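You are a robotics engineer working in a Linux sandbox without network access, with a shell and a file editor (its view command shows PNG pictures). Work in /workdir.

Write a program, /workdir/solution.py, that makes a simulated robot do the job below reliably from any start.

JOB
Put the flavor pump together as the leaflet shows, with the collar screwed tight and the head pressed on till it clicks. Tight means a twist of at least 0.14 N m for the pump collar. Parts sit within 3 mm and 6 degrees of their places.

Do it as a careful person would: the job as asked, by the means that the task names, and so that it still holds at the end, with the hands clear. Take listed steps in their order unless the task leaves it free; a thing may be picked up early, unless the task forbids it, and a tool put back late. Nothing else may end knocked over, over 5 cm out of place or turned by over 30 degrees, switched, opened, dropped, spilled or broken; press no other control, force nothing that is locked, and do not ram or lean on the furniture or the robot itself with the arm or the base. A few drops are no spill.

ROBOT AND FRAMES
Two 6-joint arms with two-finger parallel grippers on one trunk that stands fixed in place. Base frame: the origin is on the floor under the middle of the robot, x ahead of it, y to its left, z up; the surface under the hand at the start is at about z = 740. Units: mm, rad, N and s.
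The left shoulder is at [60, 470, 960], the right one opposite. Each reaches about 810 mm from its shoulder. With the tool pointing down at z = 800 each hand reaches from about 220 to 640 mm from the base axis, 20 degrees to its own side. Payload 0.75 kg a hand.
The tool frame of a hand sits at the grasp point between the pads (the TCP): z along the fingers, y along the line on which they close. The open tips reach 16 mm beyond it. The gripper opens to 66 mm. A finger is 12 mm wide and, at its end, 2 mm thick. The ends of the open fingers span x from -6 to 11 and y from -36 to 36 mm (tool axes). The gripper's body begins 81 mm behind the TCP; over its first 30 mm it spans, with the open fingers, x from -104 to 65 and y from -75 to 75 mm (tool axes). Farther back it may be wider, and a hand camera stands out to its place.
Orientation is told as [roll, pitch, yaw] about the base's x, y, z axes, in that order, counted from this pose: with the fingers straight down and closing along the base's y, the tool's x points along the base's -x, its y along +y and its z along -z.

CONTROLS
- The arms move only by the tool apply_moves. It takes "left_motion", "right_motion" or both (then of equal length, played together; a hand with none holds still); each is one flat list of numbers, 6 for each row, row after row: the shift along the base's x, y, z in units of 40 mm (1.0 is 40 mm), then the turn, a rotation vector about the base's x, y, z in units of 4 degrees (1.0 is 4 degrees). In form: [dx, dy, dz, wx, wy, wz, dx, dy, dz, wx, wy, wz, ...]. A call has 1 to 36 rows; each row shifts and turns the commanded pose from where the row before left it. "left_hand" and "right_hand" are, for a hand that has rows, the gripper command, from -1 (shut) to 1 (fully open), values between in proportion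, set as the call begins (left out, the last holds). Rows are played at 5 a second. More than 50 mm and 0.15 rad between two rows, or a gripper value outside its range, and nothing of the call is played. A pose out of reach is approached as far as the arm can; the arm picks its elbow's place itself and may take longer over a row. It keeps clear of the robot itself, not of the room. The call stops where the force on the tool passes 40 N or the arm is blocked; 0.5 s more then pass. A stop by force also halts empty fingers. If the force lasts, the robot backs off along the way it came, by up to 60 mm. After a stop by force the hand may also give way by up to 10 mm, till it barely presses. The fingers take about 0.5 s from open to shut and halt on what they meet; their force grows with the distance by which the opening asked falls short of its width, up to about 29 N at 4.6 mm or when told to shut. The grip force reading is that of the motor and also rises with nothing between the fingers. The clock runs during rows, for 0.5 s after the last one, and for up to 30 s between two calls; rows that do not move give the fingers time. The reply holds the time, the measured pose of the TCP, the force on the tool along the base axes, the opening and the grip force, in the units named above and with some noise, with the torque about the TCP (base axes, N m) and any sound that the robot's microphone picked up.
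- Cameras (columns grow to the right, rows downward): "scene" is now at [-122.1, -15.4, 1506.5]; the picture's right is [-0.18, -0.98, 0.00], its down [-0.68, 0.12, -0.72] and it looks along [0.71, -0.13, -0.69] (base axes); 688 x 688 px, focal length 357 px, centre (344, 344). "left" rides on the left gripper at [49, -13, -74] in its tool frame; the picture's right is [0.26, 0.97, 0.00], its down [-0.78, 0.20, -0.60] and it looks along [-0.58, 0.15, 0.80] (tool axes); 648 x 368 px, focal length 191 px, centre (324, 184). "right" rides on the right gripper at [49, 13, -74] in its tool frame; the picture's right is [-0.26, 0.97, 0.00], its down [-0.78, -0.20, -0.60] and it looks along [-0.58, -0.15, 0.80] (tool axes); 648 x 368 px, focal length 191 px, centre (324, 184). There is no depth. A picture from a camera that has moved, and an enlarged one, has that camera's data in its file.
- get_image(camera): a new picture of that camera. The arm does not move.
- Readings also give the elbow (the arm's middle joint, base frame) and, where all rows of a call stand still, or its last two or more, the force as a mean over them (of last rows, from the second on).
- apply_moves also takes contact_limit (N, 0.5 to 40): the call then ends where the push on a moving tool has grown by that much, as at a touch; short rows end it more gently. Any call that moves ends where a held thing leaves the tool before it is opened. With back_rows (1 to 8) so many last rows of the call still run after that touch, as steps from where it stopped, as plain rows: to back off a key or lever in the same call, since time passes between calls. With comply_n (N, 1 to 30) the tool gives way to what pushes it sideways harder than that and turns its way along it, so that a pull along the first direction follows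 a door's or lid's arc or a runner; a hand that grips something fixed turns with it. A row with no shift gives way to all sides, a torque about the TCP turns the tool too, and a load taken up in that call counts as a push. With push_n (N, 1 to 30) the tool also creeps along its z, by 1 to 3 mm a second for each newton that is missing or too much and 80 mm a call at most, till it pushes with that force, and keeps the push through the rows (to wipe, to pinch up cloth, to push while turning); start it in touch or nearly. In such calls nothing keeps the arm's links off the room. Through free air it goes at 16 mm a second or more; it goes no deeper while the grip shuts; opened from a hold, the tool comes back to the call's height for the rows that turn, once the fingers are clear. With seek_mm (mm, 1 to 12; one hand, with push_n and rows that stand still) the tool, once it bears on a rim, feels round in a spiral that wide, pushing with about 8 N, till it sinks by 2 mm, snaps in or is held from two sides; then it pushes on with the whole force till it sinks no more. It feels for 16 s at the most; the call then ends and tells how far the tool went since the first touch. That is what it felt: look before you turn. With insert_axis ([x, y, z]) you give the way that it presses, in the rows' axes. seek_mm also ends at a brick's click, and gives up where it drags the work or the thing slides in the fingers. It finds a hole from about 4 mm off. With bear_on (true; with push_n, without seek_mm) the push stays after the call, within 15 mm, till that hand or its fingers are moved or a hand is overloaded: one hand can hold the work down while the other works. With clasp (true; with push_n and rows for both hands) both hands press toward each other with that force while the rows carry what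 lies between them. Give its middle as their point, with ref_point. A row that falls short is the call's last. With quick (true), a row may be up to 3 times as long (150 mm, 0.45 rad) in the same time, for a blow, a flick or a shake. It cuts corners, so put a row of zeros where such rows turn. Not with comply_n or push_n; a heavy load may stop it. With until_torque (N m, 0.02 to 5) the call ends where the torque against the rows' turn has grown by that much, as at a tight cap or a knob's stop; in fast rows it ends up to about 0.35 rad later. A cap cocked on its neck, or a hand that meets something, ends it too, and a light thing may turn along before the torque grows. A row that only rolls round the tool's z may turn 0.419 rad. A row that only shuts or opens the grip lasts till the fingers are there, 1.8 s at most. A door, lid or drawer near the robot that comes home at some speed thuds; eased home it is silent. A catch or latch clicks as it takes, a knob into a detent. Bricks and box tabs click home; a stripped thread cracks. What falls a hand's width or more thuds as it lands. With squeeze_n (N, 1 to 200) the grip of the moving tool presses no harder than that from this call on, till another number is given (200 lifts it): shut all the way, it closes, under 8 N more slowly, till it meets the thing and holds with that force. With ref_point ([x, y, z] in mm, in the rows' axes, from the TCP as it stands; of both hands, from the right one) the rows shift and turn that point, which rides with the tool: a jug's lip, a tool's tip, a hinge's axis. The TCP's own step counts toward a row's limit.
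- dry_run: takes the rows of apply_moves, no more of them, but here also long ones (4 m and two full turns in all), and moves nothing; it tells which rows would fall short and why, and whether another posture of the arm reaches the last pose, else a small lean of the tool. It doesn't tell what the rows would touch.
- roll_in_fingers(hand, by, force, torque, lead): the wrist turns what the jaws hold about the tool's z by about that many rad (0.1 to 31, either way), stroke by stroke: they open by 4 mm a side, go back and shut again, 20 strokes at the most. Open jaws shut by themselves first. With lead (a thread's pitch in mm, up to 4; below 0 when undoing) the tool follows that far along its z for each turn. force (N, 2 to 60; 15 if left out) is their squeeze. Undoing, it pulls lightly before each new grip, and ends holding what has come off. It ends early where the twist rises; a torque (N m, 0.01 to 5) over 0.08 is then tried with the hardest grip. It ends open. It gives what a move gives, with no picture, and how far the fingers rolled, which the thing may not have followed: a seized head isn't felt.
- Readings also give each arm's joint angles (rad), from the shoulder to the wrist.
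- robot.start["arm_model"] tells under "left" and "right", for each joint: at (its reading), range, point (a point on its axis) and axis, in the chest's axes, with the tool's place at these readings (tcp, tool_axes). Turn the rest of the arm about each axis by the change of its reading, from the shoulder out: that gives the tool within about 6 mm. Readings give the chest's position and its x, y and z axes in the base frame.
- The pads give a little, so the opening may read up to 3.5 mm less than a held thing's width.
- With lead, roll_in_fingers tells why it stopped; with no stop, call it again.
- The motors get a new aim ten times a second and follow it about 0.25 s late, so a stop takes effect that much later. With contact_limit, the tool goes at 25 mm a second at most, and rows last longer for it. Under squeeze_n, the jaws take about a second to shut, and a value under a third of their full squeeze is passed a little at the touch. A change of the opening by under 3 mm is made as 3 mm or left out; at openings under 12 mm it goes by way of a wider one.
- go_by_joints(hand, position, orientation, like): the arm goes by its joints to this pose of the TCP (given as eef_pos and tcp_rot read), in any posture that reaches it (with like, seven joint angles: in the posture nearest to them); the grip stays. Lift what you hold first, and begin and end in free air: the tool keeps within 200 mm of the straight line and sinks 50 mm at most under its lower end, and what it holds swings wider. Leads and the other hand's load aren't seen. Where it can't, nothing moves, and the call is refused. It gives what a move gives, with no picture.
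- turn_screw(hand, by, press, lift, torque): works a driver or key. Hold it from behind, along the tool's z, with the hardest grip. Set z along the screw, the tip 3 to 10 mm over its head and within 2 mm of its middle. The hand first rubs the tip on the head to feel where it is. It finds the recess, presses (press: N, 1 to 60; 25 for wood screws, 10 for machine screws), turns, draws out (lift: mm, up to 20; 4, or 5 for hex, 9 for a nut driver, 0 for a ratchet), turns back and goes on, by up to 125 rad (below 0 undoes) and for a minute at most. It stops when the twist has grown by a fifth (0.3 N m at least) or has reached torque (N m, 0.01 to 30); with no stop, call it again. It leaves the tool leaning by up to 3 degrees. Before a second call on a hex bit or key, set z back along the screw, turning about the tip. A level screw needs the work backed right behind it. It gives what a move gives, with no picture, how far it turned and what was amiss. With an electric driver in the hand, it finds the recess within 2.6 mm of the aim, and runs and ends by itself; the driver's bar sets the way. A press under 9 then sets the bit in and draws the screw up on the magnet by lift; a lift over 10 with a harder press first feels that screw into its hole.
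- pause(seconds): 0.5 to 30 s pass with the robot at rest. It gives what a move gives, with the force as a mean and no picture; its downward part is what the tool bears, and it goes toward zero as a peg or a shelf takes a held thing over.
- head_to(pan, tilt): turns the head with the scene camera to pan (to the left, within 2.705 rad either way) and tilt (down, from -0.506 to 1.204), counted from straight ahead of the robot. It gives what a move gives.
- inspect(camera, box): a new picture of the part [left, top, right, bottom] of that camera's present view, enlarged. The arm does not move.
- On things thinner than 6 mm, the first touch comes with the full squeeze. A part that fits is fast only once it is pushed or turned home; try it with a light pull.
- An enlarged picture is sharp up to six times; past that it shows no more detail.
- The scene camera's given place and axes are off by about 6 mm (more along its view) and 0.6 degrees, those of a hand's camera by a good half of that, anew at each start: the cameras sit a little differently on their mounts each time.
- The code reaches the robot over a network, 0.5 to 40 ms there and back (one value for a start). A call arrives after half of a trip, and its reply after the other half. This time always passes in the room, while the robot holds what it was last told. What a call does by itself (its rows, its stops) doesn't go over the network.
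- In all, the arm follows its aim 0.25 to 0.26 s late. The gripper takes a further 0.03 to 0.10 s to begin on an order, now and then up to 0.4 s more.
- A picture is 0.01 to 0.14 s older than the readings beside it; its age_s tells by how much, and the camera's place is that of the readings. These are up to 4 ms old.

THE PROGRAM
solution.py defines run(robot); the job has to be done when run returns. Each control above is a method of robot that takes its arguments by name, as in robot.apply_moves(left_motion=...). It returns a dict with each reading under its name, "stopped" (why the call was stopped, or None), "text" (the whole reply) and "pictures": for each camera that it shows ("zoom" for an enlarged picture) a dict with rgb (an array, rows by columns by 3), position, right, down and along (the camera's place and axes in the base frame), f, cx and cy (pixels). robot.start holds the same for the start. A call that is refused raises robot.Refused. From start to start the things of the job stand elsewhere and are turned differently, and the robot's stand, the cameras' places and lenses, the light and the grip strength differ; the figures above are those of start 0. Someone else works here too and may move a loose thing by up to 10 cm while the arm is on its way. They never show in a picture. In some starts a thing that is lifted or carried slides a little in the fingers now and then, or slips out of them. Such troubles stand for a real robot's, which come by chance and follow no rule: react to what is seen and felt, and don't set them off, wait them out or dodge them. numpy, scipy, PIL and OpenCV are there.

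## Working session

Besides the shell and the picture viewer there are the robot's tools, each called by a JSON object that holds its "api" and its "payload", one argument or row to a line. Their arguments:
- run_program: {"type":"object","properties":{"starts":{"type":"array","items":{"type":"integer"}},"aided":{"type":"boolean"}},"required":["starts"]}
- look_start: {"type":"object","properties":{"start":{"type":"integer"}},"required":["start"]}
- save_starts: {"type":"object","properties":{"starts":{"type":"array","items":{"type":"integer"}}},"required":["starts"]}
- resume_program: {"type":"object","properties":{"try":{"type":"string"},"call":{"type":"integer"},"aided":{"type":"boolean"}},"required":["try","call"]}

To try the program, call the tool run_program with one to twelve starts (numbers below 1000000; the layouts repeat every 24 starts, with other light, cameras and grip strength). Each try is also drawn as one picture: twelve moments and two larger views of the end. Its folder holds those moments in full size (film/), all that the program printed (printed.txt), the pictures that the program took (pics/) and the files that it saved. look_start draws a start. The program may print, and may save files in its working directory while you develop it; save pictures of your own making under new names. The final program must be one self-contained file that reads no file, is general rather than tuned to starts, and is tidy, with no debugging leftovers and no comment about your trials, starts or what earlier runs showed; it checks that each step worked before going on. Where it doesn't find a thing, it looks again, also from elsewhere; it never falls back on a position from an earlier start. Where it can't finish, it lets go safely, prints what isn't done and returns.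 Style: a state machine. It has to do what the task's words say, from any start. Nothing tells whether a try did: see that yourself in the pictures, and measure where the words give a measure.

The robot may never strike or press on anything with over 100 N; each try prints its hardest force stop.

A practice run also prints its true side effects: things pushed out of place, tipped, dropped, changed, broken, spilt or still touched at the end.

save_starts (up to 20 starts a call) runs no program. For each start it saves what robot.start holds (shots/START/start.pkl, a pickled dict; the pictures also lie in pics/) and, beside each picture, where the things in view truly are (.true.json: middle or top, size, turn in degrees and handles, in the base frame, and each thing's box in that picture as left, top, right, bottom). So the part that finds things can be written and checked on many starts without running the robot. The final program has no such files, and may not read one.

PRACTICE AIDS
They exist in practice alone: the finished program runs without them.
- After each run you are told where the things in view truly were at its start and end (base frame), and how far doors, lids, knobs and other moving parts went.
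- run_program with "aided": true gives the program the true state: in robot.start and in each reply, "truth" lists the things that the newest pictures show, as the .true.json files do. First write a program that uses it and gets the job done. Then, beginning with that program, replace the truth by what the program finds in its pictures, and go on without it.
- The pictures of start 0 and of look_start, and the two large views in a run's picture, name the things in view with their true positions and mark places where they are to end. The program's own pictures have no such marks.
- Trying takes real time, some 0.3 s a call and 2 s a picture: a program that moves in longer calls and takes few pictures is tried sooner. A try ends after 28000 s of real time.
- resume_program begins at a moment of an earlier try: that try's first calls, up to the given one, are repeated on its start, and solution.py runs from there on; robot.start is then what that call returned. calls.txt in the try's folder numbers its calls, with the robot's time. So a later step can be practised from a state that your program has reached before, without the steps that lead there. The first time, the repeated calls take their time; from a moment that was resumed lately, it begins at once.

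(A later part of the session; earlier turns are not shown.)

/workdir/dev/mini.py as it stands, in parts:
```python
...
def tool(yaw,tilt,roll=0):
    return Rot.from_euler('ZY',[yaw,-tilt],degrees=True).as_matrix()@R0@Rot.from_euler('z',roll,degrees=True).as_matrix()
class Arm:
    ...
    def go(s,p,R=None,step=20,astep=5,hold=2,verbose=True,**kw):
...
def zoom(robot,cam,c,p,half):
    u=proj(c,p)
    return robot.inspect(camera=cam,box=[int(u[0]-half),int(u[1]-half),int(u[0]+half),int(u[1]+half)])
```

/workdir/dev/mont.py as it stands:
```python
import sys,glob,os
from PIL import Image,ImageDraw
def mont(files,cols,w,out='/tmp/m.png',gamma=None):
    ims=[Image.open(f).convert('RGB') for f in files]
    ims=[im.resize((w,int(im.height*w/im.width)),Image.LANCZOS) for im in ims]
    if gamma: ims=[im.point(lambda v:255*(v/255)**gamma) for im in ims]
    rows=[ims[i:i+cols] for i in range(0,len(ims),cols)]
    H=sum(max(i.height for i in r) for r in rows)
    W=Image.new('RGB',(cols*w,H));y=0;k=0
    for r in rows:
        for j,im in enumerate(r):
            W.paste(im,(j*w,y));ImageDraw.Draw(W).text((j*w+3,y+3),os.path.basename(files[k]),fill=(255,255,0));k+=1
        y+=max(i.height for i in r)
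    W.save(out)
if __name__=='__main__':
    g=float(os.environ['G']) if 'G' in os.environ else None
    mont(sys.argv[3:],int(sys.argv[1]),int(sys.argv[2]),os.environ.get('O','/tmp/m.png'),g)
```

View /tmp/m.png

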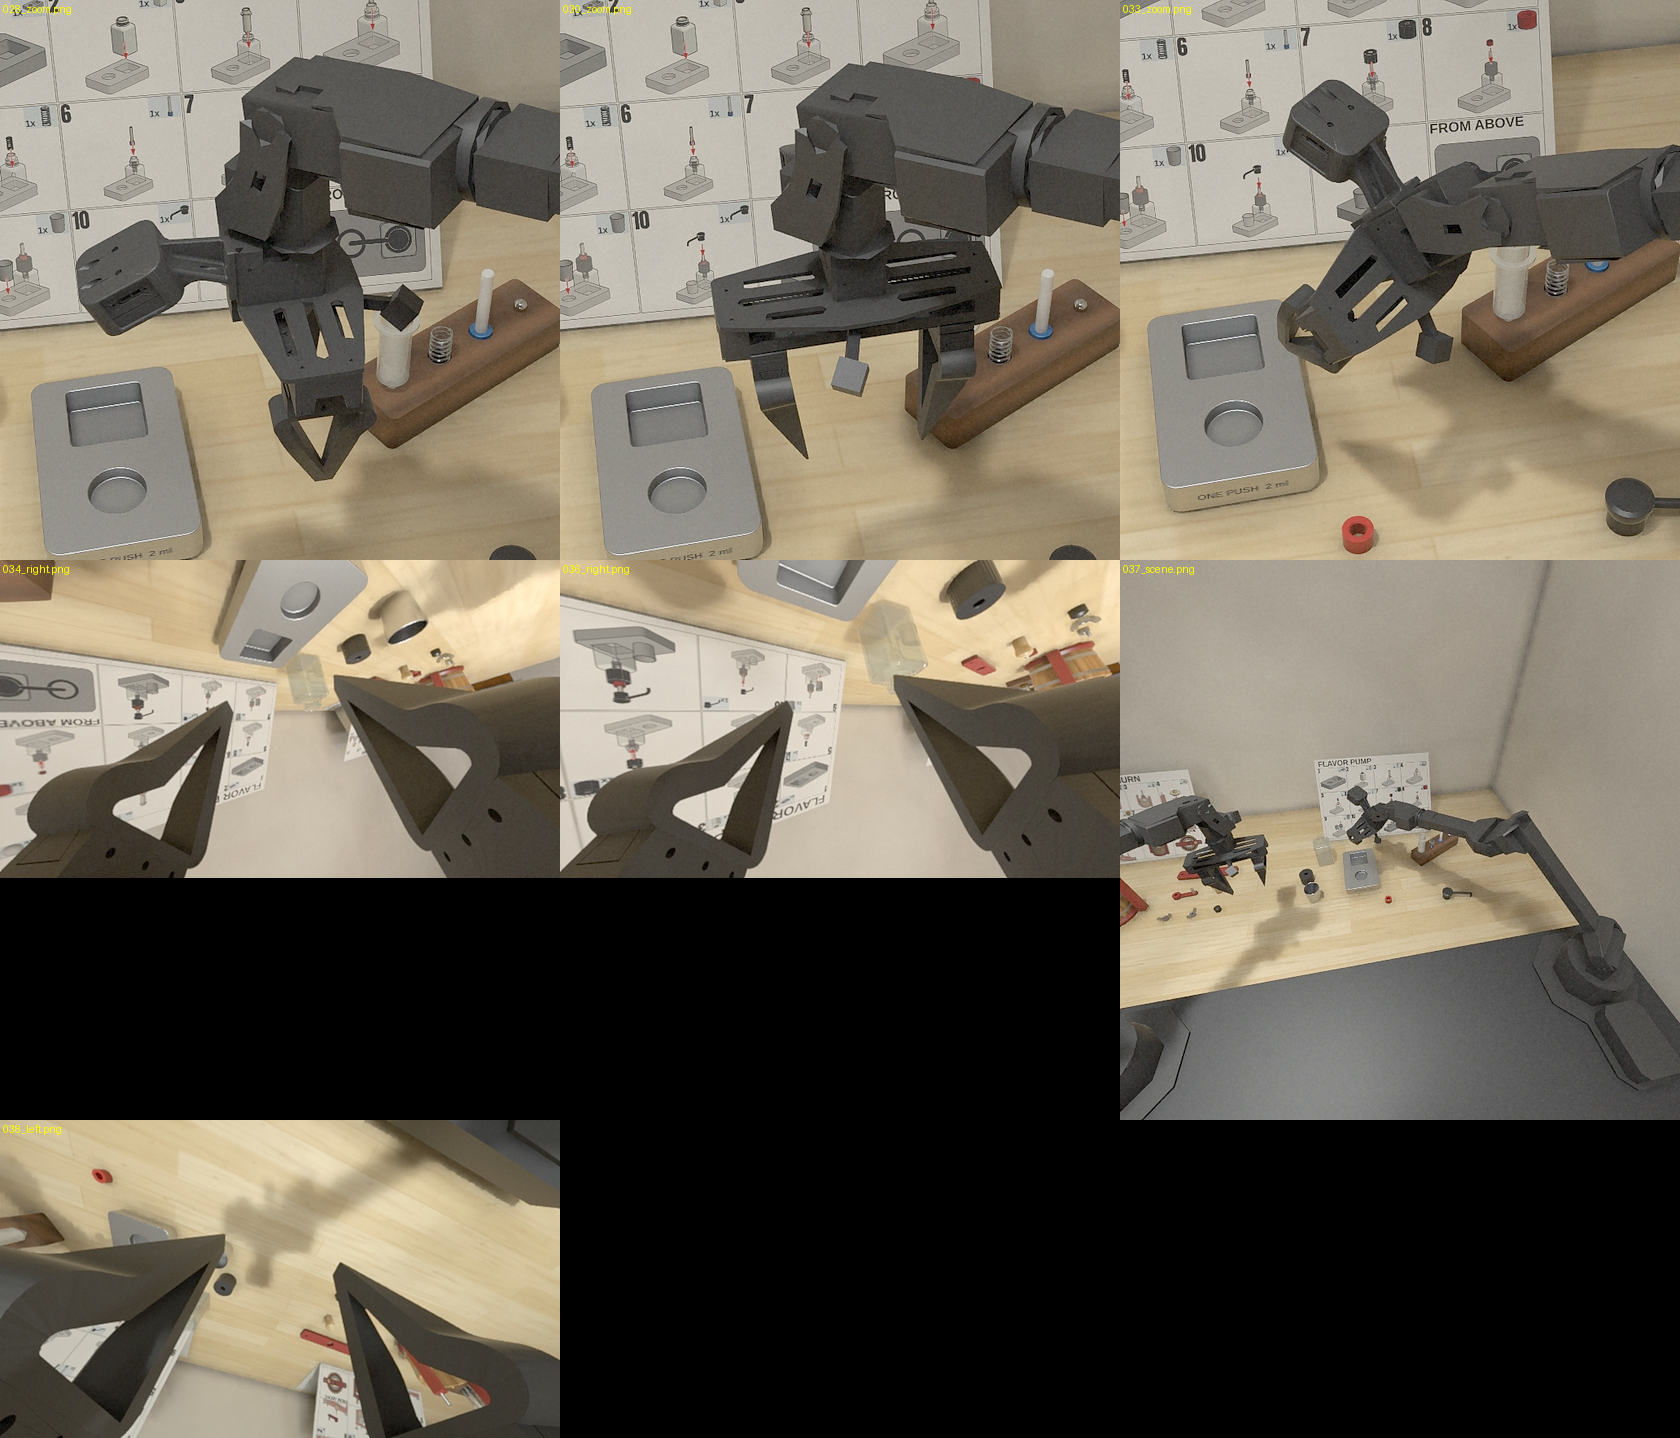

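```bash
cd /workdir; cat dev/mini.py > solution.py; cat >> solution.py <<'EOF'
def run(robot):
    L=Arm(robot,'left');R=Arm(robot,'right')
    sc=robot.start['pictures']['scene']
    L.go([300,300,1000])
    R.go([300,-380,1000])
    zoom(robot,'scene',sc,[537,1,760],57)
    zoom(robot,'scene',sc,[598,-279,780],57)
    zoom(robot,'scene',sc,[560,150,780],57)
    zoom(robot,'scene',sc,[400,-200,750],70)
    def look(A,p,yaw,tilt,things):
        A.go(p,tool(yaw,tilt))
        c=robot.get_image(camera=A.h)['pictures'][A.h]
        for t,half in things:
            try: zoom(robot,A.h,c,t,half)
            except Exception as e: print(e)
    look(R,[560,-250,885],28,35,[([565,-218,815],70),([589,-262,790],40),([610,-302,800],60)])
    look(R,[520,-290,835],28,45,[([565,-218,815],70),([589,-262,790],40),([610,-302,800],60),([631,-341,776],30)])
    R.go([400,-330,880],tool(10,35))
    look(R,[390,-315,790],10,35,[([383,-293,754],120)])
    R.go([400,-330,880],tool(10,35))
    R.go([390,-90,880],tool(45,35))
    look(R,[406,-75,785],45,35,[([406,-75,747],50)])
    R.go([390,-90,880],tool(45,35))
    look(R,[560,-10,830],45,35,[([537,1,770],180)])
    R.go([400,-250,900],tool(30,35))
    L.go([520,200,900],tool(-30,45))
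    look(L,[580,150,860],-30,45,[([621,121,792],100),([621,121,835],50)])
    look(L,[537,179,815],-30,45,[([537,179,757],70)])
    L.go([450,160,900],tool(-30,45))
    look(L,[458,155,825],-30,45,[([458,155,766],70)])
EOF
```

```text
(no output)
```

{"api": "run_program", "payload": {
  "starts": [0],
  "aided": true
}}

```text
start 0: the program ran to its end; ended at 37 s after 43 calls; force stops 0; side effects: none; picture: runs/005_start0/film.png
truly, at the start (base frame, mm): pump stand middle [537.0, 1.0, 755.0], turned -89.0 degrees; square pump jar middle [621.0, 121.0, 792.0], turned -82.0 degrees; pump barrel middle [565.0, -218.0, 801.0], turned -62.0 degrees; return spring middle [589.0, -262.0, 781.0], turned -62.0 degrees; pump plunger middle [610.0, -302.0, 800.0], turned -62.0 degrees; dose ring middle [406.0, -75.0, 747.0], turned -78.0 degrees; dosing cup middle [458.0, 155.0, 766.0], turned -104.0 degrees; pump collar middle [537.0, 179.0, 757.0], turned -117.0 degrees; pump head middle [383.0, -293.0, 754.0], turned -10.0 degrees; hub cap middle [468.0, 445.0, 748.0], turned -90.0 degrees; drying block middle [598.0, -279.0, 757.0], turned -62.0 degrees; crank grip middle [543.0, 460.0, 760.0], turned -90.0 degrees; wing nut middle [463.0, 515.0, 750.0], turned -20.0 degrees
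truly, at the end (base frame, mm): pump stand middle [537.0, 1.0, 755.0], turned -89.0 degrees; square pump jar middle [621.0, 121.0, 792.0], turned -82.0 degrees; pump barrel middle [565.0, -218.0, 801.0], turned -62.0 degrees; valve ball middle [631.0, -341.0, 776.0], turned -62.0 degrees; return spring middle [589.0, -262.0, 781.0], turned -62.0 degrees; pump plunger middle [610.0, -302.0, 800.0], turned -62.0 degrees; dose ring middle [406.0, -75.0, 747.0], turned -78.0 degrees; dosing cup middle [458.0, 155.0, 766.0], turned -104.0 degrees; pump collar middle [537.0, 179.0, 757.0], turned -117.0 degrees; pump head middle [383.0, -293.0, 754.0], turned -10.0 degrees; drying block middle [598.0, -279.0, 757.0], turned -62.0 degrees; hub cap middle [468.0, 445.0, 748.0], turned -90.0 degrees; wing nut middle [463.0, 515.0, 750.0], turned -20.0 degrees; flavor pump leaflet middle [804.0, -91.0, 873.0], turned -92.0 degrees; churn bridge middle [628.0, 515.0, 746.0], turned -93.0 degrees; churn crank middle [545.0, 562.0, 754.0], turned -85.0 degrees
8, 2.342, 0.18, -2.477] gap 66.0 None []
right t 14.0 cmd [ 400. -330.  880.] err [ 66.7  20.  -30.3] rerr [ 2.21 -4.52 11.01] F [3.5, 0.4, -2.0] q [0.37, 0.222, 0.0, 2.257, 2.798, 0.035, -2.787] gap 66.0 None []
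right t 14.7 cmd [ 390. -315.  790.] err [76.6  4.9 59.7] rerr [ 2.42 -4.47 10.72] F [3.2, -0.3, -2.2] q [0.37, 0.222, 0.0, 2.257, 2.812, 0.035, -2.794] gap 66.0 None []
-553 is not a number from 0 to 368
right t 16.1 cmd [ 400. -330.  880.] err [66.8 12.7 16.5] rerr [ 0.67 -4.47 10.55] F [0.5, 0.4, -2.4] q [0.363, 0.091, 0.0, 2.224, 3.067, -0.14, -3.07] gap 66.0 None []
right t 17.2 cmd [390. -90. 880.] err [  74.3 -191.6   27.3] rerr [  2.66  -5.04 -20.11] F [-2.2, -1.0, -0.8] q [0.442, 0.094, 0.0, 2.18, 3.049, -0.161, -3.051] gap 66.0 None []
right t 18.7 cmd [406. -75. 785.] err [  67.6 -197.9   74.7] rerr [  2.9   -4.52 -19.89] F [-0.9, -1.5, 1.7] q [0.449, 0.244, 0.0, 2.173, 2.702, -0.024, -2.697] gap 66.0 None []
-136 is not a number from 0 to 368
right t 20.3 cmd [390. -90. 880.] err [  75.5 -193.7   34.1] rerr [  1.74  -4.84 -21.59] F [0.2, -0.2, 1.4] q [0.452, 0.08, 0.0, 2.162, 2.918, -0.208, -2.902] gap 66.0 stopped in row 5 (right hand): the arm was blocked; the commanded pose is now the measured one []
right t 23.2 cmd [560. -10. 830.] err [  72.2 -195.7   24.3] rerr [  1.52  -4.29 -21.42] F [-3.9, -2.2, -0.6] q [0.445, 0.703, 0.0, 1.361, 3.046, -0.394, -3.042] gap 66.0 None []
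713 is not a number from 0 to 648
right t 25.7 cmd [ 400. -250.  900.] err [ 132.7 -103.5   -4.8] rerr [  0.67  -3.77 -16.88] F [4.0, 2.7, -2.0] q [0.251, 0.234, 0.0, 2.009, 3.028, -0.225, -3.023] gap 66.0 None []
left t 29.4 cmd [520. 200. 900.] err [-3.3  0.2  0.4] rerr [ 0.05  1.06 -0.56] F [-1.9, 1.4, 1.0] q [0.531, 0.325, 0.0, 1.894, 0.061, 0.154, -0.058] gap 66.0 None []
left t 31.4 cmd [580. 150. 860.] err [ 0.5  2.  -1.6] rerr [-0.11  0.62 -0.43] F [-4.2, 2.7, 0.6] q [0.552, 0.618, 0.0, 1.553, -0.051, 0.195, 0.068] gap 66.0 None []
left t 33.2 cmd [537. 179. 815.] err [ -3.3   1.4 -10.6] rerr [ 0.23  1.88 -0.68] F [3.6, -2.0, -2.2] q [0.548, 0.6, 0.0, 1.813, 0.007, -0.028, 0.01] gap 66.0 None []
left t 35.7 cmd [450. 160. 900.] err [ 2.   0.9 -6.4] rerr [ 0.22  0.96 -0.48] F [2.9, -1.4, -2.4] q [0.717, 0.264, 0.0, 2.023, 2.211, -0.157, -2.079] gap 66.0 None []
left t 37.4 cmd [458. 155. 825.] err [0.1 0.7 3.3] rerr [-0.32  0.41 -0.45] F [0.0, 1.1, 1.6] q [0.717, 0.443, 0.0, 2.032, 0.862, -0.162, -0.719] gap 66.0 None []
-9 is not a number from 0 to 368
```

```bash
cd /workdir; head -n 8 runs/005_start0/printed.txt; ls runs/005_start0/pics/*.png | xargs -n1 basename | tr '\n' ' '; G=0.7 python3 dev/mont.py 3 600 $(ls runs/005_start0/pics/*.png | tail -n +4 | head -n 8)
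```

```text
left t 3.1 cmd [ 300.  300. 1000.] err [ 2.9 -2.7  4.5] rerr [-0.29 -0.11 -0.05] F [2.8, -2.5, 0.6] q [0.616, -0.175, 0.0, 1.951, 0.003, 1.375, 0.611] gap 66.0 None []
right t 5.9 cmd [ 300. -380. 1000.] err [0.2 1.1 1.9] rerr [ 0.28  0.52 -0.  ] F [3.5, 0.4, 1.2] q [0.361, -0.304, 0.0, 2.084, 0.003, 1.381, 0.356] gap 66.0 None []
right t 10.1 cmd [ 560. -250.  885.] err [-7.   0.3 -2.7] rerr [0.18 0.87 0.58] F [-2.1, 0.1, 0.8] q [0.394, 0.417, 0.0, 1.726, 0.171, 0.408, -0.237] gap 66.0 None []
right t 12.3 cmd [ 520. -290.  835.] err [-4.1 -1.5 -7.1] rerr [-0.08  0.76  0.64] F [2.5, 1.1, -0.9] q [0.321, 0.407, 0.0, 2.098, 2.342, 0.18, -2.477] gap 66.0 None []
right t 14.0 cmd [ 400. -330.  880.] err [ 66.7  20.  -30.3] rerr [ 2.21 -4.52 11.01] F [3.5, 0.4, -2.0] q [0.37, 0.222, 0.0, 2.257, 2.798, 0.035, -2.787] gap 66.0 None []
right t 14.7 cmd [ 390. -315.  790.] err [76.6  4.9 59.7] rerr [ 2.42 -4.47 10.72] F [3.2, -0.3, -2.2] q [0.37, 0.222, 0.0, 2.257, 2.812, 0.035, -2.794] gap 66.0 None []
-553 is not a number from 0 to 368
right t 16.1 cmd [ 400. -330.  880.] err [66.8 12.7 16.5] rerr [ 0.67 -4.47 10.55] F [0.5, 0.4, -2.4] q [0.363, 0.091, 0.0, 2.224, 3.067, -0.14, -3.07] gap 66.0 None []
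000_left.png 000_right.png 000_scene.png 004_zoom.png 005_zoom.png 006_zoom.png 007_zoom.png 009_right.png 010_zoom.png 011_zoom.png 012_zoom.png 015_right.png 016_zoom.png 017_zoom.png 018_zoom.png 019_zoom.png 022_right.png 027_right.png 030_right.png 036_left.png 037_zoom.png 038_zoom.png 040_left.png 041_zoom.png 045_left.png 
```

View /tmp/m.png

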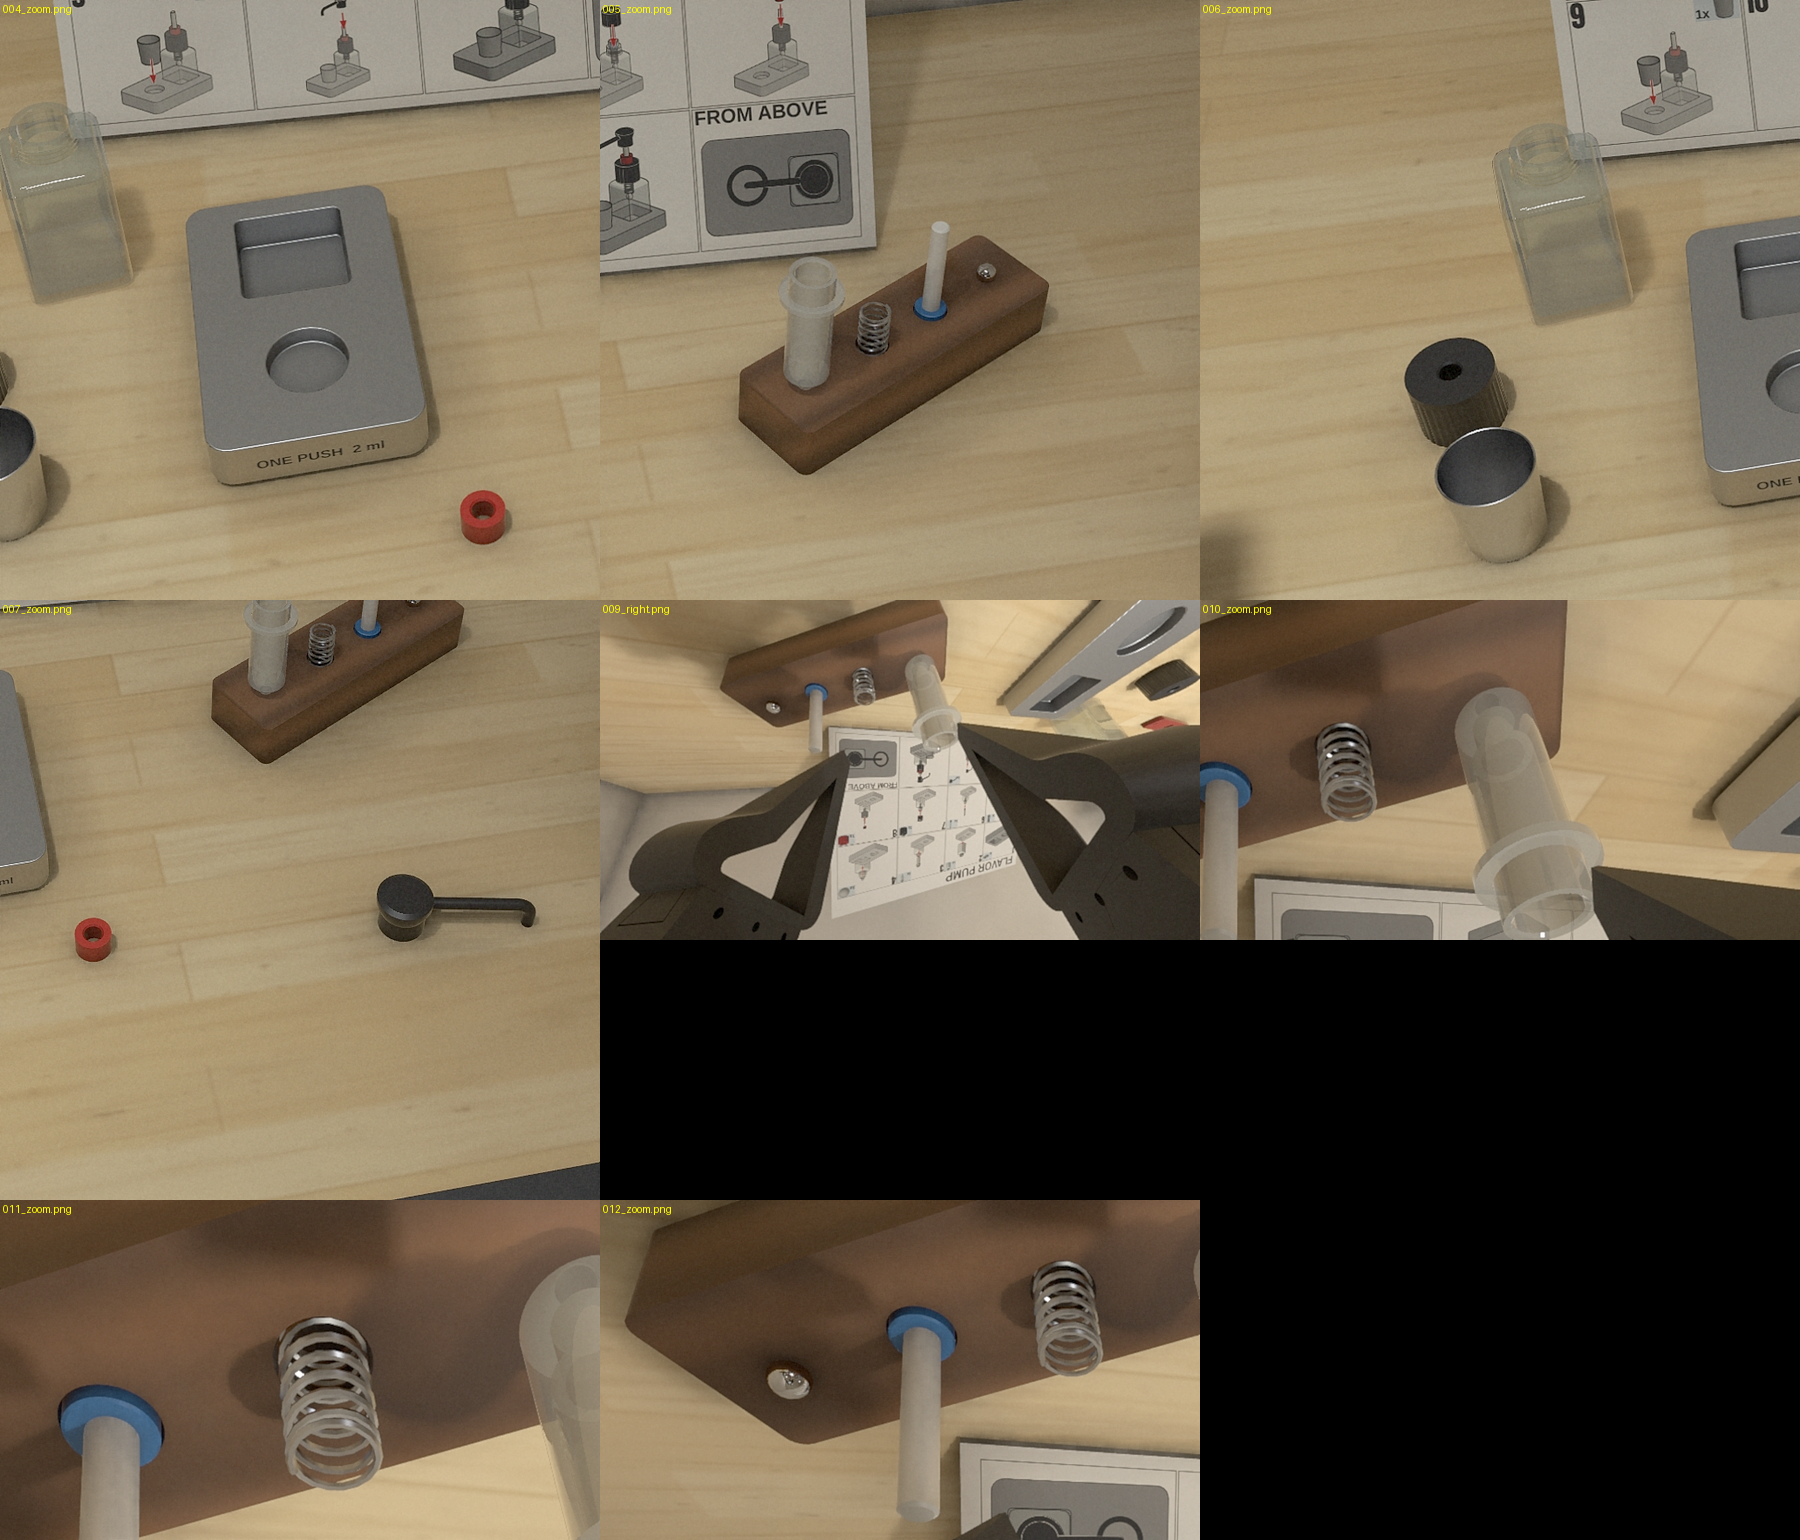

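```bash
cd /workdir/runs/005_start0/pics; python3 /workdir/dev/mont.py 3 600 015_right.png 016_zoom.png 019_zoom.png 036_left.png 037_zoom.png 038_zoom.png 040_left.png 041_zoom.png 045_left.png
```

```text
(no output)
```

View /tmp/m.png

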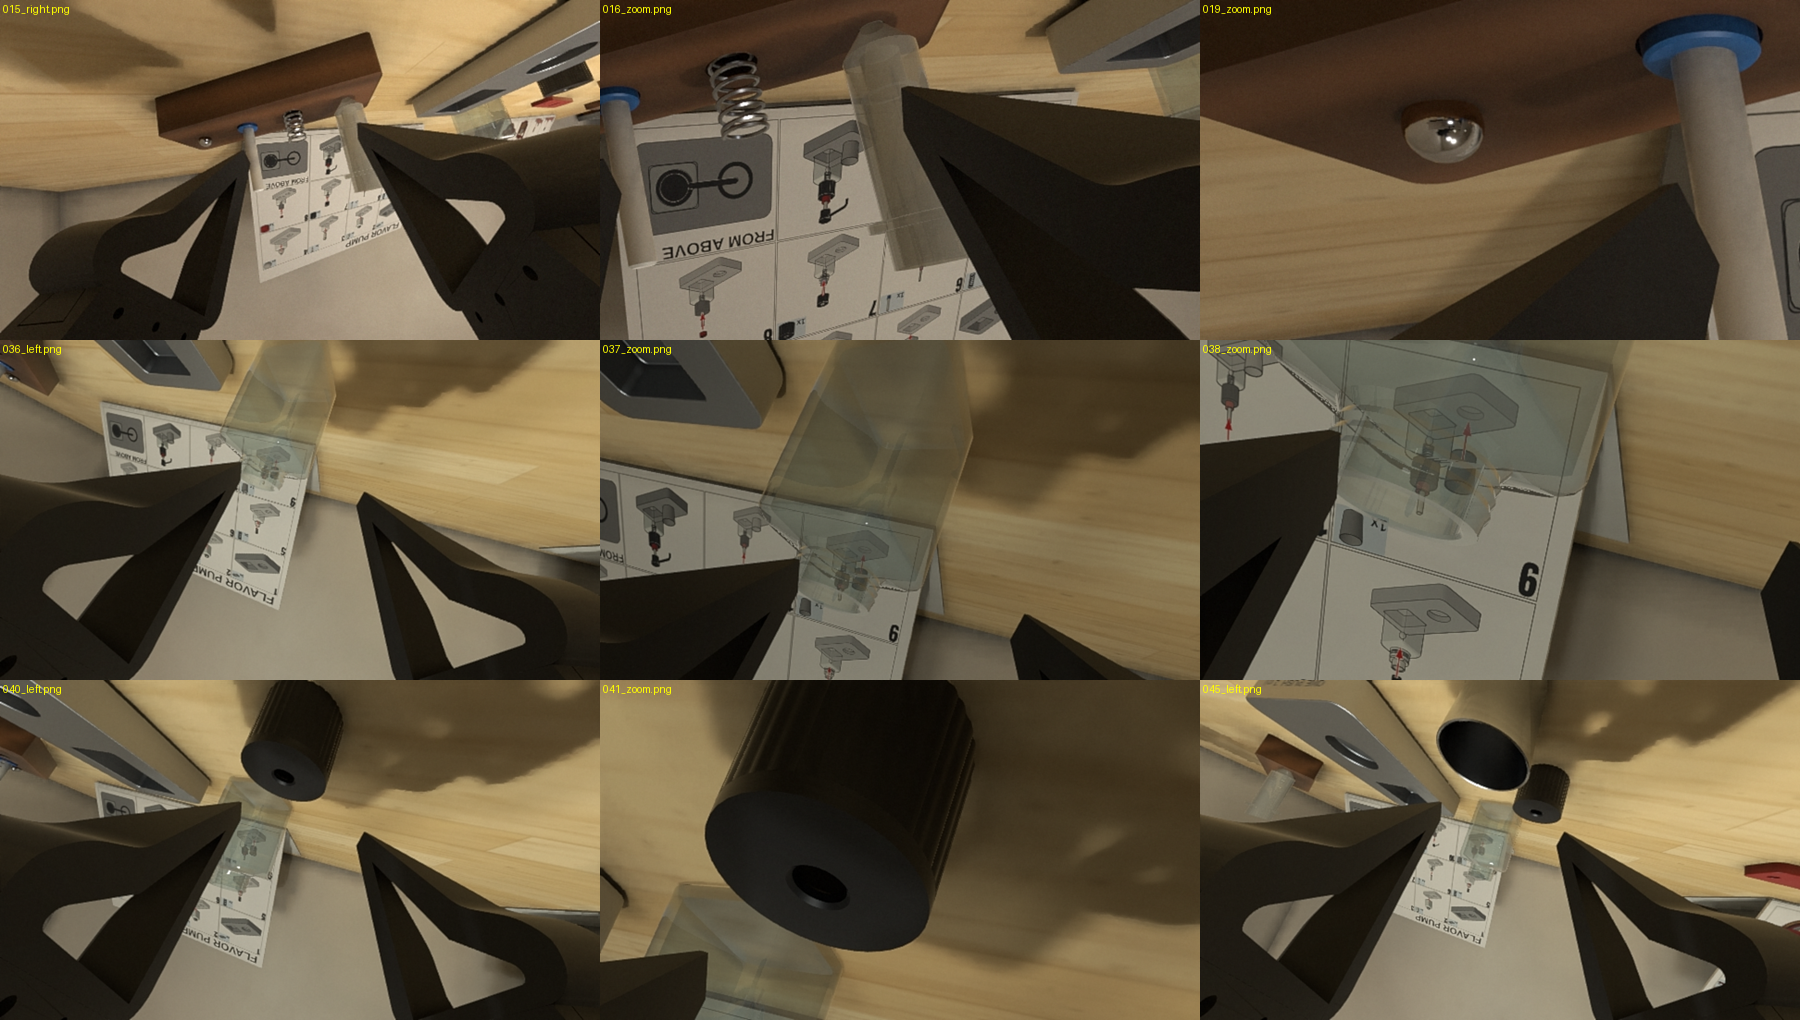

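```bash
cd /workdir; cat > dev/util.py <<'EOF'
import numpy as np, json, cv2, glob, os, pickle
from PIL import Image
np.set_printoptions(precision=2,suppress=True,linewidth=170)
def load(path):
    path=path.replace('.png','').replace('.json','')
    c=json.load(open(path+'.json'))
    for k in('position','right','down','along'): c[k]=np.array(c[k],float)
    c['rgb']=np.array(Image.open(path+'.png').convert('RGB'))
    return c
def proj(c,P):
    d=np.asarray(P,float)-c['position'];z=d@c['along']
    return np.stack([c['cx']+c['f']*(d@c['right'])/z,c['cy']+c['f']*(d@c['down'])/z],-1)
def rect(c,o,ex,ey,w,h,s=5,grid=10):
    xs=np.arange(-w*s,w*s+1)/s;ys=np.arange(h*s,-h*s-1,-1)/s
    P=np.array(o,float)+xs[None,:,None]*np.array(ex)+ys[:,None,None]*np.array(ey)
    uv=proj(c,P).astype(np.float32)-0.5
    im=cv2.remap(c['rgb'],uv[...,0],uv[...,1],cv2.INTER_CUBIC)
    im=(255*(im/255.)**0.7).astype(np.uint8)
    if grid:
        for x in range(-w//grid*grid,w+1,grid):
            for y in range(-h//grid*grid,h+1,grid):
                cv2.circle(im,(int((x+w)*s),int((h-y)*s)),2 if (x==0 or y==0) else 1,(255,0,0) if (x==0 or y==0) else (0,0,255),-1)
    return im
def save(im,p='/tmp/m.png'): Image.fromarray(im).save(p)
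EOF
cat > /tmp/a.py <<'EOF'
import sys;sys.path.insert(0,'/workdir/dev')
from util import *
c=load('/workdir/runs/005_start0/pics/004_zoom')
a=np.radians(-89)
ex=np.array([np.cos(a),np.sin(a),0]);ey=np.array([-np.sin(a),np.cos(a),0])
save(rect(c,[537,1,770],ex,ey,80,110))
EOF
python3 /tmp/a.py
```

```text
(no output)
```

View /tmp/m.png

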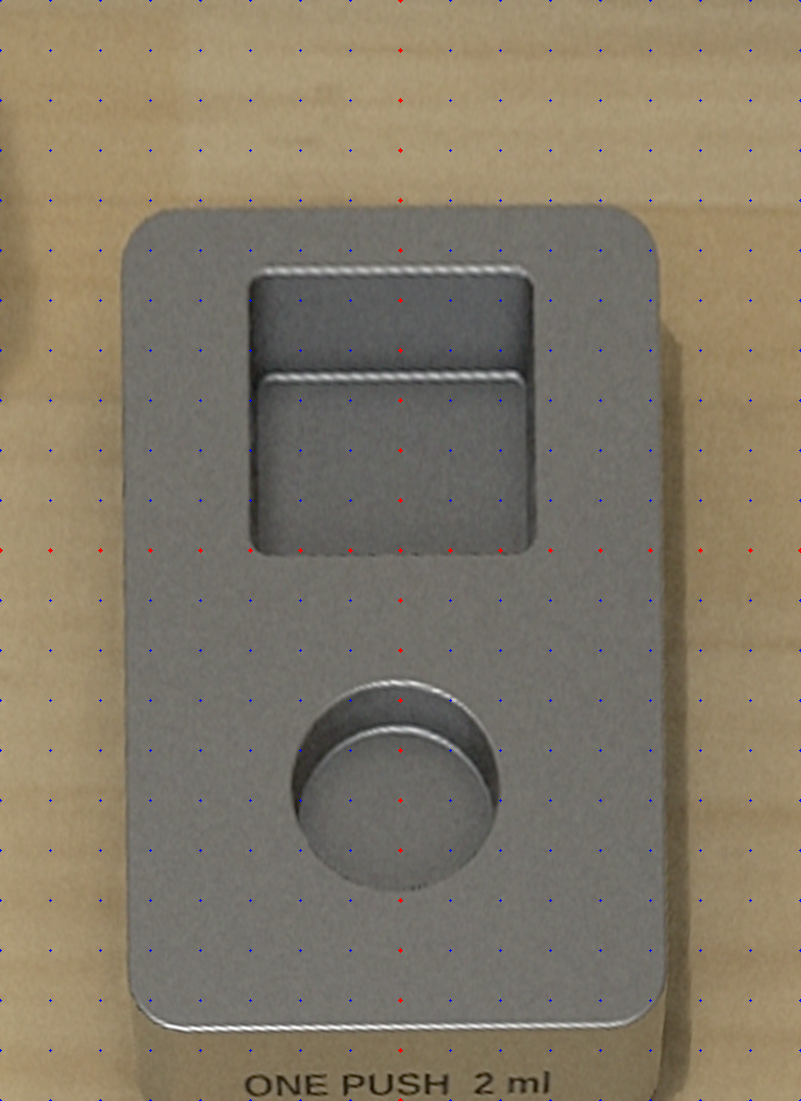

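```bash
cd /workdir
cat > dev/kin.py <<'EOF'
import numpy as np
from scipy.spatial.transform import Rotation

UP = np.array([0.0, 0.0, 1.0])
TOOL_DOWN = np.diag([-1.0, 1.0, -1.0])


def turn(vector):
    return Rotation.from_rotvec(vector).as_matrix()


def turn_of(matrix):
    return Rotation.from_matrix(matrix).as_rotvec()


def about(axis, angle):
    c, s = np.cos(angle), np.sin(angle)
    i, j = (axis + 1) % 3, (axis + 2) % 3
    m = np.eye(3)
    m[i, i], m[i, j], m[j, i], m[j, j] = c, -s, s, c
    return m


def pose(point, axes=None):
    m = np.eye(4)
    m[:3, 3] = point
    if axes is not None:
        m[:3, :3] = axes
    return m


def inv(m):
    return pose(-m[:3, :3].T @ m[:3, 3], m[:3, :3].T)


def apply(m, points):
    return np.asarray(points) @ m[:3, :3].T + m[:3, 3]


def wrap(angle, period=2 * np.pi):
    return (angle + period / 2) % period - period / 2


def tool_axes(yaw, tilt):
    """Fingers leaning from straight down by tilt towards the heading yaw, closing level."""
    return about(2, yaw) @ about(1, -tilt) @ TOOL_DOWN


class Kinematics:
    """Waist, shoulder, elbow and a ball wrist; joint angles as read, without the unused third."""

    def __init__(self, model, chest):
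        points, at = np.array(model["point"]), model["at"]
        self.shoulder = points[1] + chest
        self.upper = np.linalg.norm(points[3] - points[1])
        self.fore = np.linalg.norm(points[5] - points[3])
        self.hand = np.linalg.norm(model["tcp"] - points[5])
        self.crook = np.arccos((points[3] - points[1])[2] / self.upper) - at[1]
        self.side = np.sign(model["axis"][0][2])
        self.limits = np.delete(np.array(model["range"]), 2, axis=0)

    def chain(self, q):
        """Tool pose, and a point on and the direction of each joint's axis."""
        s = self.side
        waist = about(2, s * q[0])
        elbow = self.shoulder + waist @ about(1, q[1] + self.crook) @ UP * self.upper
        fore = waist @ about(1, q[1] + q[2])
        wrist = elbow + fore[:, 2] * self.fore
        rolled = fore @ about(2, s * q[3])
        axes = rolled @ about(1, q[4]) @ about(2, s * q[5])
        points = np.array([self.shoulder, self.shoulder, elbow, wrist, wrist, wrist])
        lines = np.array([s * UP, waist[:, 1], waist[:, 1], s * fore[:, 2], rolled[:, 1], s * axes[:, 2]])
        return pose(wrist + axes[:, 2] * self.hand, axes), points, lines

    def forward(self, q):
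        return self.chain(q)[0]

    def inverse(self, tool, near=None):
        """Joint angles for a tool pose (the wrist posture nearest to near), or None."""
        s = self.side
        d = tool[:3, 3] - tool[:3, 2] * self.hand - self.shoulder
        span = np.linalg.norm(d)
        bend = (span ** 2 - self.upper ** 2 - self.fore ** 2) / (2 * self.upper * self.fore)
        if abs(bend) >= 1:
            return None
        bend = np.arccos(bend)
        heading = np.arctan2(d[1], d[0])
        lean = np.arccos(d[2] / span) - np.arctan2(self.fore * np.sin(bend), self.upper + self.fore * np.cos(bend))
        m = (about(2, heading) @ about(1, lean + bend)).T @ tool[:3, :3]
        pitch = np.arccos(np.clip(m[2, 2], -1, 1))
        a, b = np.arctan2(m[1, 2], m[0, 2]), np.arctan2(m[2, 1], -m[2, 0])
        arm = [s * heading, lean - self.crook, bend + self.crook]
        options = np.array([arm + [s * a, pitch, s * b], arm + [s * wrap(a + np.pi), -pitch, s * wrap(b + np.pi)]])
        near = np.zeros(6) if near is None else near
        return options[np.argmin(np.abs(options - near)[:, [3, 5]].sum(1))]
EOF
cat > /tmp/a.py <<'EOF'
import sys;sys.path.insert(0,'/workdir/dev')
from util import *
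from kin import *
for s in range(3):
  st=pickle.load(open(f'shots/{s}/start.pkl','rb'))
  for h in('left','right'):
    K=Kinematics(st['arm_model'][h],np.array([0,0,960.]))
    q=np.delete(st['arm_model'][h]['at'],2)
    T=K.forward(q)
    Rr=Rotation.from_euler('xyz',st[h+'_tcp_rot']).as_matrix()@TOOL_DOWN
    print(K.upper,K.fore,K.hand,K.crook,T[:3,3]-st[h+'_eef_pos'],np.degrees(turn_of(T[:3,:3]@Rr.T)),K.inverse(T)-q)
    c=st['pictures'][h]
    C=pose(c['position'],np.array([c['right'],c['down'],c['along']]).T)
    with np.printoptions(precision=4): print((inv(T)@C)[:3].T.ravel())
K=Kinematics(st['arm_model']['right'],np.array([0,0,960.]))
print(K.inverse(pose([577-2.2,1-2.6,900-6.1],tool_axes(np.radians(42),np.radians(45)))))
EOF
python3 /tmp/a.py
```

```text
305.8998855835026 299.95763034135337 199.72228218203395 0.19585705945489779 [-0.11 -0.08  0.06] [ 0.02  0.02 -0.1 ] [ 0.  0. -0.  0.  0.  0.]
[  0.2561   0.9667   0.001   -0.775    0.2059  -0.5975  -0.5778   0.1523   0.8018  47.545  -12.8953 -73.4848]
305.8148132448786 300.04449670007284 199.82006906214403 0.19588221775038048 [ 0.2  -0.28 -0.1 ] [-0.03  0.03  0.01] [ 0. -0.  0.  0. -0.  0.]
[ -0.2571   0.9664   0.0004  -0.7747  -0.2058  -0.5977  -0.5776  -0.154    0.8017  48.32    12.8754 -74.1228]
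305.8769033451202 300.022299171245 199.7263628067161 0.19602131886897867 [-0.15 -0.18  0.07] [-0.05  0.02 -0.04] [ 0.  0.  0. -0. -0.  0.]
[  0.2565   0.9665  -0.0004  -0.775    0.2054  -0.5977  -0.5777   0.1536   0.8017  49.4553 -13.2359 -73.4515]
305.8529058223904 300.0573778463046 199.71827657978625 0.1956519480080361 [-0.23 -0.29 -0.21] [0.03 0.   0.05] [ 0. -0.  0.  0.  0.  0.]
[ -0.2574   0.9662  -0.0008  -0.7746  -0.2068  -0.5978  -0.5778  -0.1533   0.8017  48.6406  13.045  -73.9887]
305.87785143746515 299.9275245788555 199.7292917926662 0.19608972200543956 [-0.06 -0.06  0.02] [-0.01  0.04 -0.03] [ 0. -0.  0.  0.  0.  0.]
[  0.2584   0.966   -0.0003  -0.7746   0.207   -0.5977  -0.5774   0.1546   0.8017  47.8728 -12.239  -73.6501]
305.82120593575587 299.9912832066958 199.72128078900354 0.1959647038266776 [-0.3  0.   0.2] [-0.04  0.05  0.05] [-0.  0. -0.  0.  0. -0.]
[ -0.2553   0.9668  -0.0008  -0.7752  -0.2051  -0.5974  -0.5778  -0.1518   0.8019  48.174   12.8134 -74.0837]
[ 0.74  0.85  0.98 -0.01  0.52  0.01]
```

```bash
cd /workdir; cat > dev/arm0.py <<'EOF'
import pickle
np.set_printoptions(precision=2,suppress=True,linewidth=160)
LOG=[]
def dump():
    pickle.dump(LOG,open('log.pkl','wb'))
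class Arm:
    def __init__(s,robot,h):
        s.robot=robot;s.h=h;s.r=robot.start
        am=robot.start.get('arm_model') or pickle.load(open('/workdir/shots/0/start.pkl','rb'))['arm_model']
        s.kin=Kinematics(am[h],np.array([0,0,960.]))
        s.cmd=s.read()
    def read(s):
        return pose(s.r[s.h+'_eef_pos'],Rotation.from_euler('xyz',s.r[s.h+'_tcp_rot']).as_matrix()@TOOL_DOWN)
    @property
    def q(s): return np.delete(s.r[s.h+'_joint angles'],2)
    def play(s,path,hold=1,grip=None,verbose=False,**kw):
        path=list(path)+[path[-1]]*hold
        if grip is not None: kw[s.h+'_hand']=float(grip)
        while path:
            rows=[];prev=s.cmd
            for T in path[:36]:
                rows+=list((T[:3,3]-prev[:3,3])/40)+list(np.degrees(turn_of(T[:3,:3]@prev[:3,:3].T))/4);prev=T
            s.r=s.robot.apply_moves(**{s.h+'_motion':[float(x) for x in rows]},**kw)
            s.cmd=prev;path=path[36:]
            if s.r['stopped']:
                s.cmd=s.read();break
        if verbose or s.r['stopped']: s.show()
        return s.r
    def joint(s,T,speed=1.,**kw):
        q0=s.kin.inverse(s.cmd,s.q);q1=s.kin.inverse(T)
        assert q1 is not None,'unreachable'
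        pts=np.array([s.kin.forward(q0+(q1-q0)*t)[:3,3] for t in np.linspace(0,1,8)])
        n=int(np.ceil(max(1,np.linalg.norm(np.diff(pts,axis=0),axis=1).max()*7/25,np.abs(q1-q0).max()/0.07)/speed))
        return s.play([s.kin.forward(q0+(q1-q0)*(i+1)/n) for i in range(n)],**kw)
    def line(s,T,step=10,astep=3,**kw):
        d=T[:3,3]-s.cmd[:3,3];w=turn_of(T[:3,:3]@s.cmd[:3,:3].T)
        n=int(max(1,np.ceil(np.linalg.norm(d)/step),np.ceil(np.degrees(np.linalg.norm(w))/astep)))
        return s.play([pose(s.cmd[:3,3]+d*(i+1)/n,turn(w*(i+1)/n)@s.cmd[:3,:3]) for i in range(n)],**kw)
    def by(s,d,**kw):
        return s.line(pose(s.cmd[:3,3]+d,s.cmd[:3,:3]),**kw)
    def show(s,tag=''):
        r=s.r;h=s.h;T=s.read()
        print(tag,h,'t',r['clock'],'p',T[:3,3],'err',T[:3,3]-s.cmd[:3,3],'rerr',np.degrees(turn_of(T[:3,:3]@s.cmd[:3,:3].T)),'F',r[h+'_wrist_force'],'M',r[h+'_torque'],'q',s.q,'gap',r[h+'_finger_gap'],r[h+'_grasp_force'],r['stopped'] or '')
    def snap(s,cam=None,box=None,tag=''):
        cam=cam or s.h
        r=s.robot.get_image(camera=cam) if box is None else s.robot.inspect(camera=cam,box=[float(b) for b in box])
        c=list(r['pictures'].values())[0]
        LOG.append(dict(tag=tag,cam=cam,pic=c,reply={k:v for k,v in s.r.items() if k not in('pictures','truth')},truth=r.get('truth')))
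        s.truth={t['name']:t for t in r.get('truth',[])}
        return c
def TP(p,yaw,tilt): return pose(p,tool_axes(np.radians(yaw),np.radians(tilt)))
def proj(c,p):
    d=np.array(p)-c['position'];z=d@c['along']
    return np.array([c['cx']+c['f']*(d@c['right'])/z,c['cy']+c['f']*(d@c['down'])/z])
def boxat(c,p,half):
    u=proj(c,p);H,W=c['rgb'].shape[:2];hy=half*H/W
    u=np.clip(u,[half,hy],[W-half,H-hy])
    return [u[0]-half,u[1]-hy,u[0]+half,u[1]+hy]
EOF
cat dev/kin.py dev/arm0.py > solution.py; cat >> solution.py <<'EOF'
def run(robot):
    L=Arm(robot,'left');R=Arm(robot,'right')
    tr={t['name']:t for t in robot.start['truth']}
    S=np.array(tr['pump stand']['centre'])+[0,0,15]
    sc=robot.start['pictures']['scene']
    L.snap(tag='start');R.snap(tag='start')
    home={'left':TP([300,330,960],-30,10),'right':TP([300,-330,960],30,10)}
    L.joint(home['left']);R.joint(home['right'])
    L.snap('scene',boxat(sc,S,sc['f']*0.16),tag='scene stand')
    L.snap('scene',boxat(sc,[598,-279,780],sc['f']*0.16),tag='scene block')
    rng=np.random.default_rng(1)
    for A in(R,L):
        n=0
        while n<16:
            az=np.degrees(np.arctan2(S[1]-A.kin.shoulder[1],S[0]-60))
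            yaw=az+rng.uniform(-45,45);tilt=rng.uniform(0,45);z=rng.uniform(880,960)
            back=(z-770)*np.tan(np.radians(tilt+rng.uniform(5,20)))-60
            p=[S[0]-back*np.cos(np.radians(yaw)),S[1]-back*np.sin(np.radians(yaw)),z]
            T=TP(p,yaw,tilt);q=A.kin.inverse(T)
            if q is None or q[2]<0.6 or abs(q[4])<0.3 or abs(q[3])>1.4 or q[2]>2.1 or p[0]>600: continue
            A.joint(T,verbose=True);A.snap(tag='stand');n+=1
        A.joint(home[A.h])
    dump()
EOF
```

```text
(no output)
```

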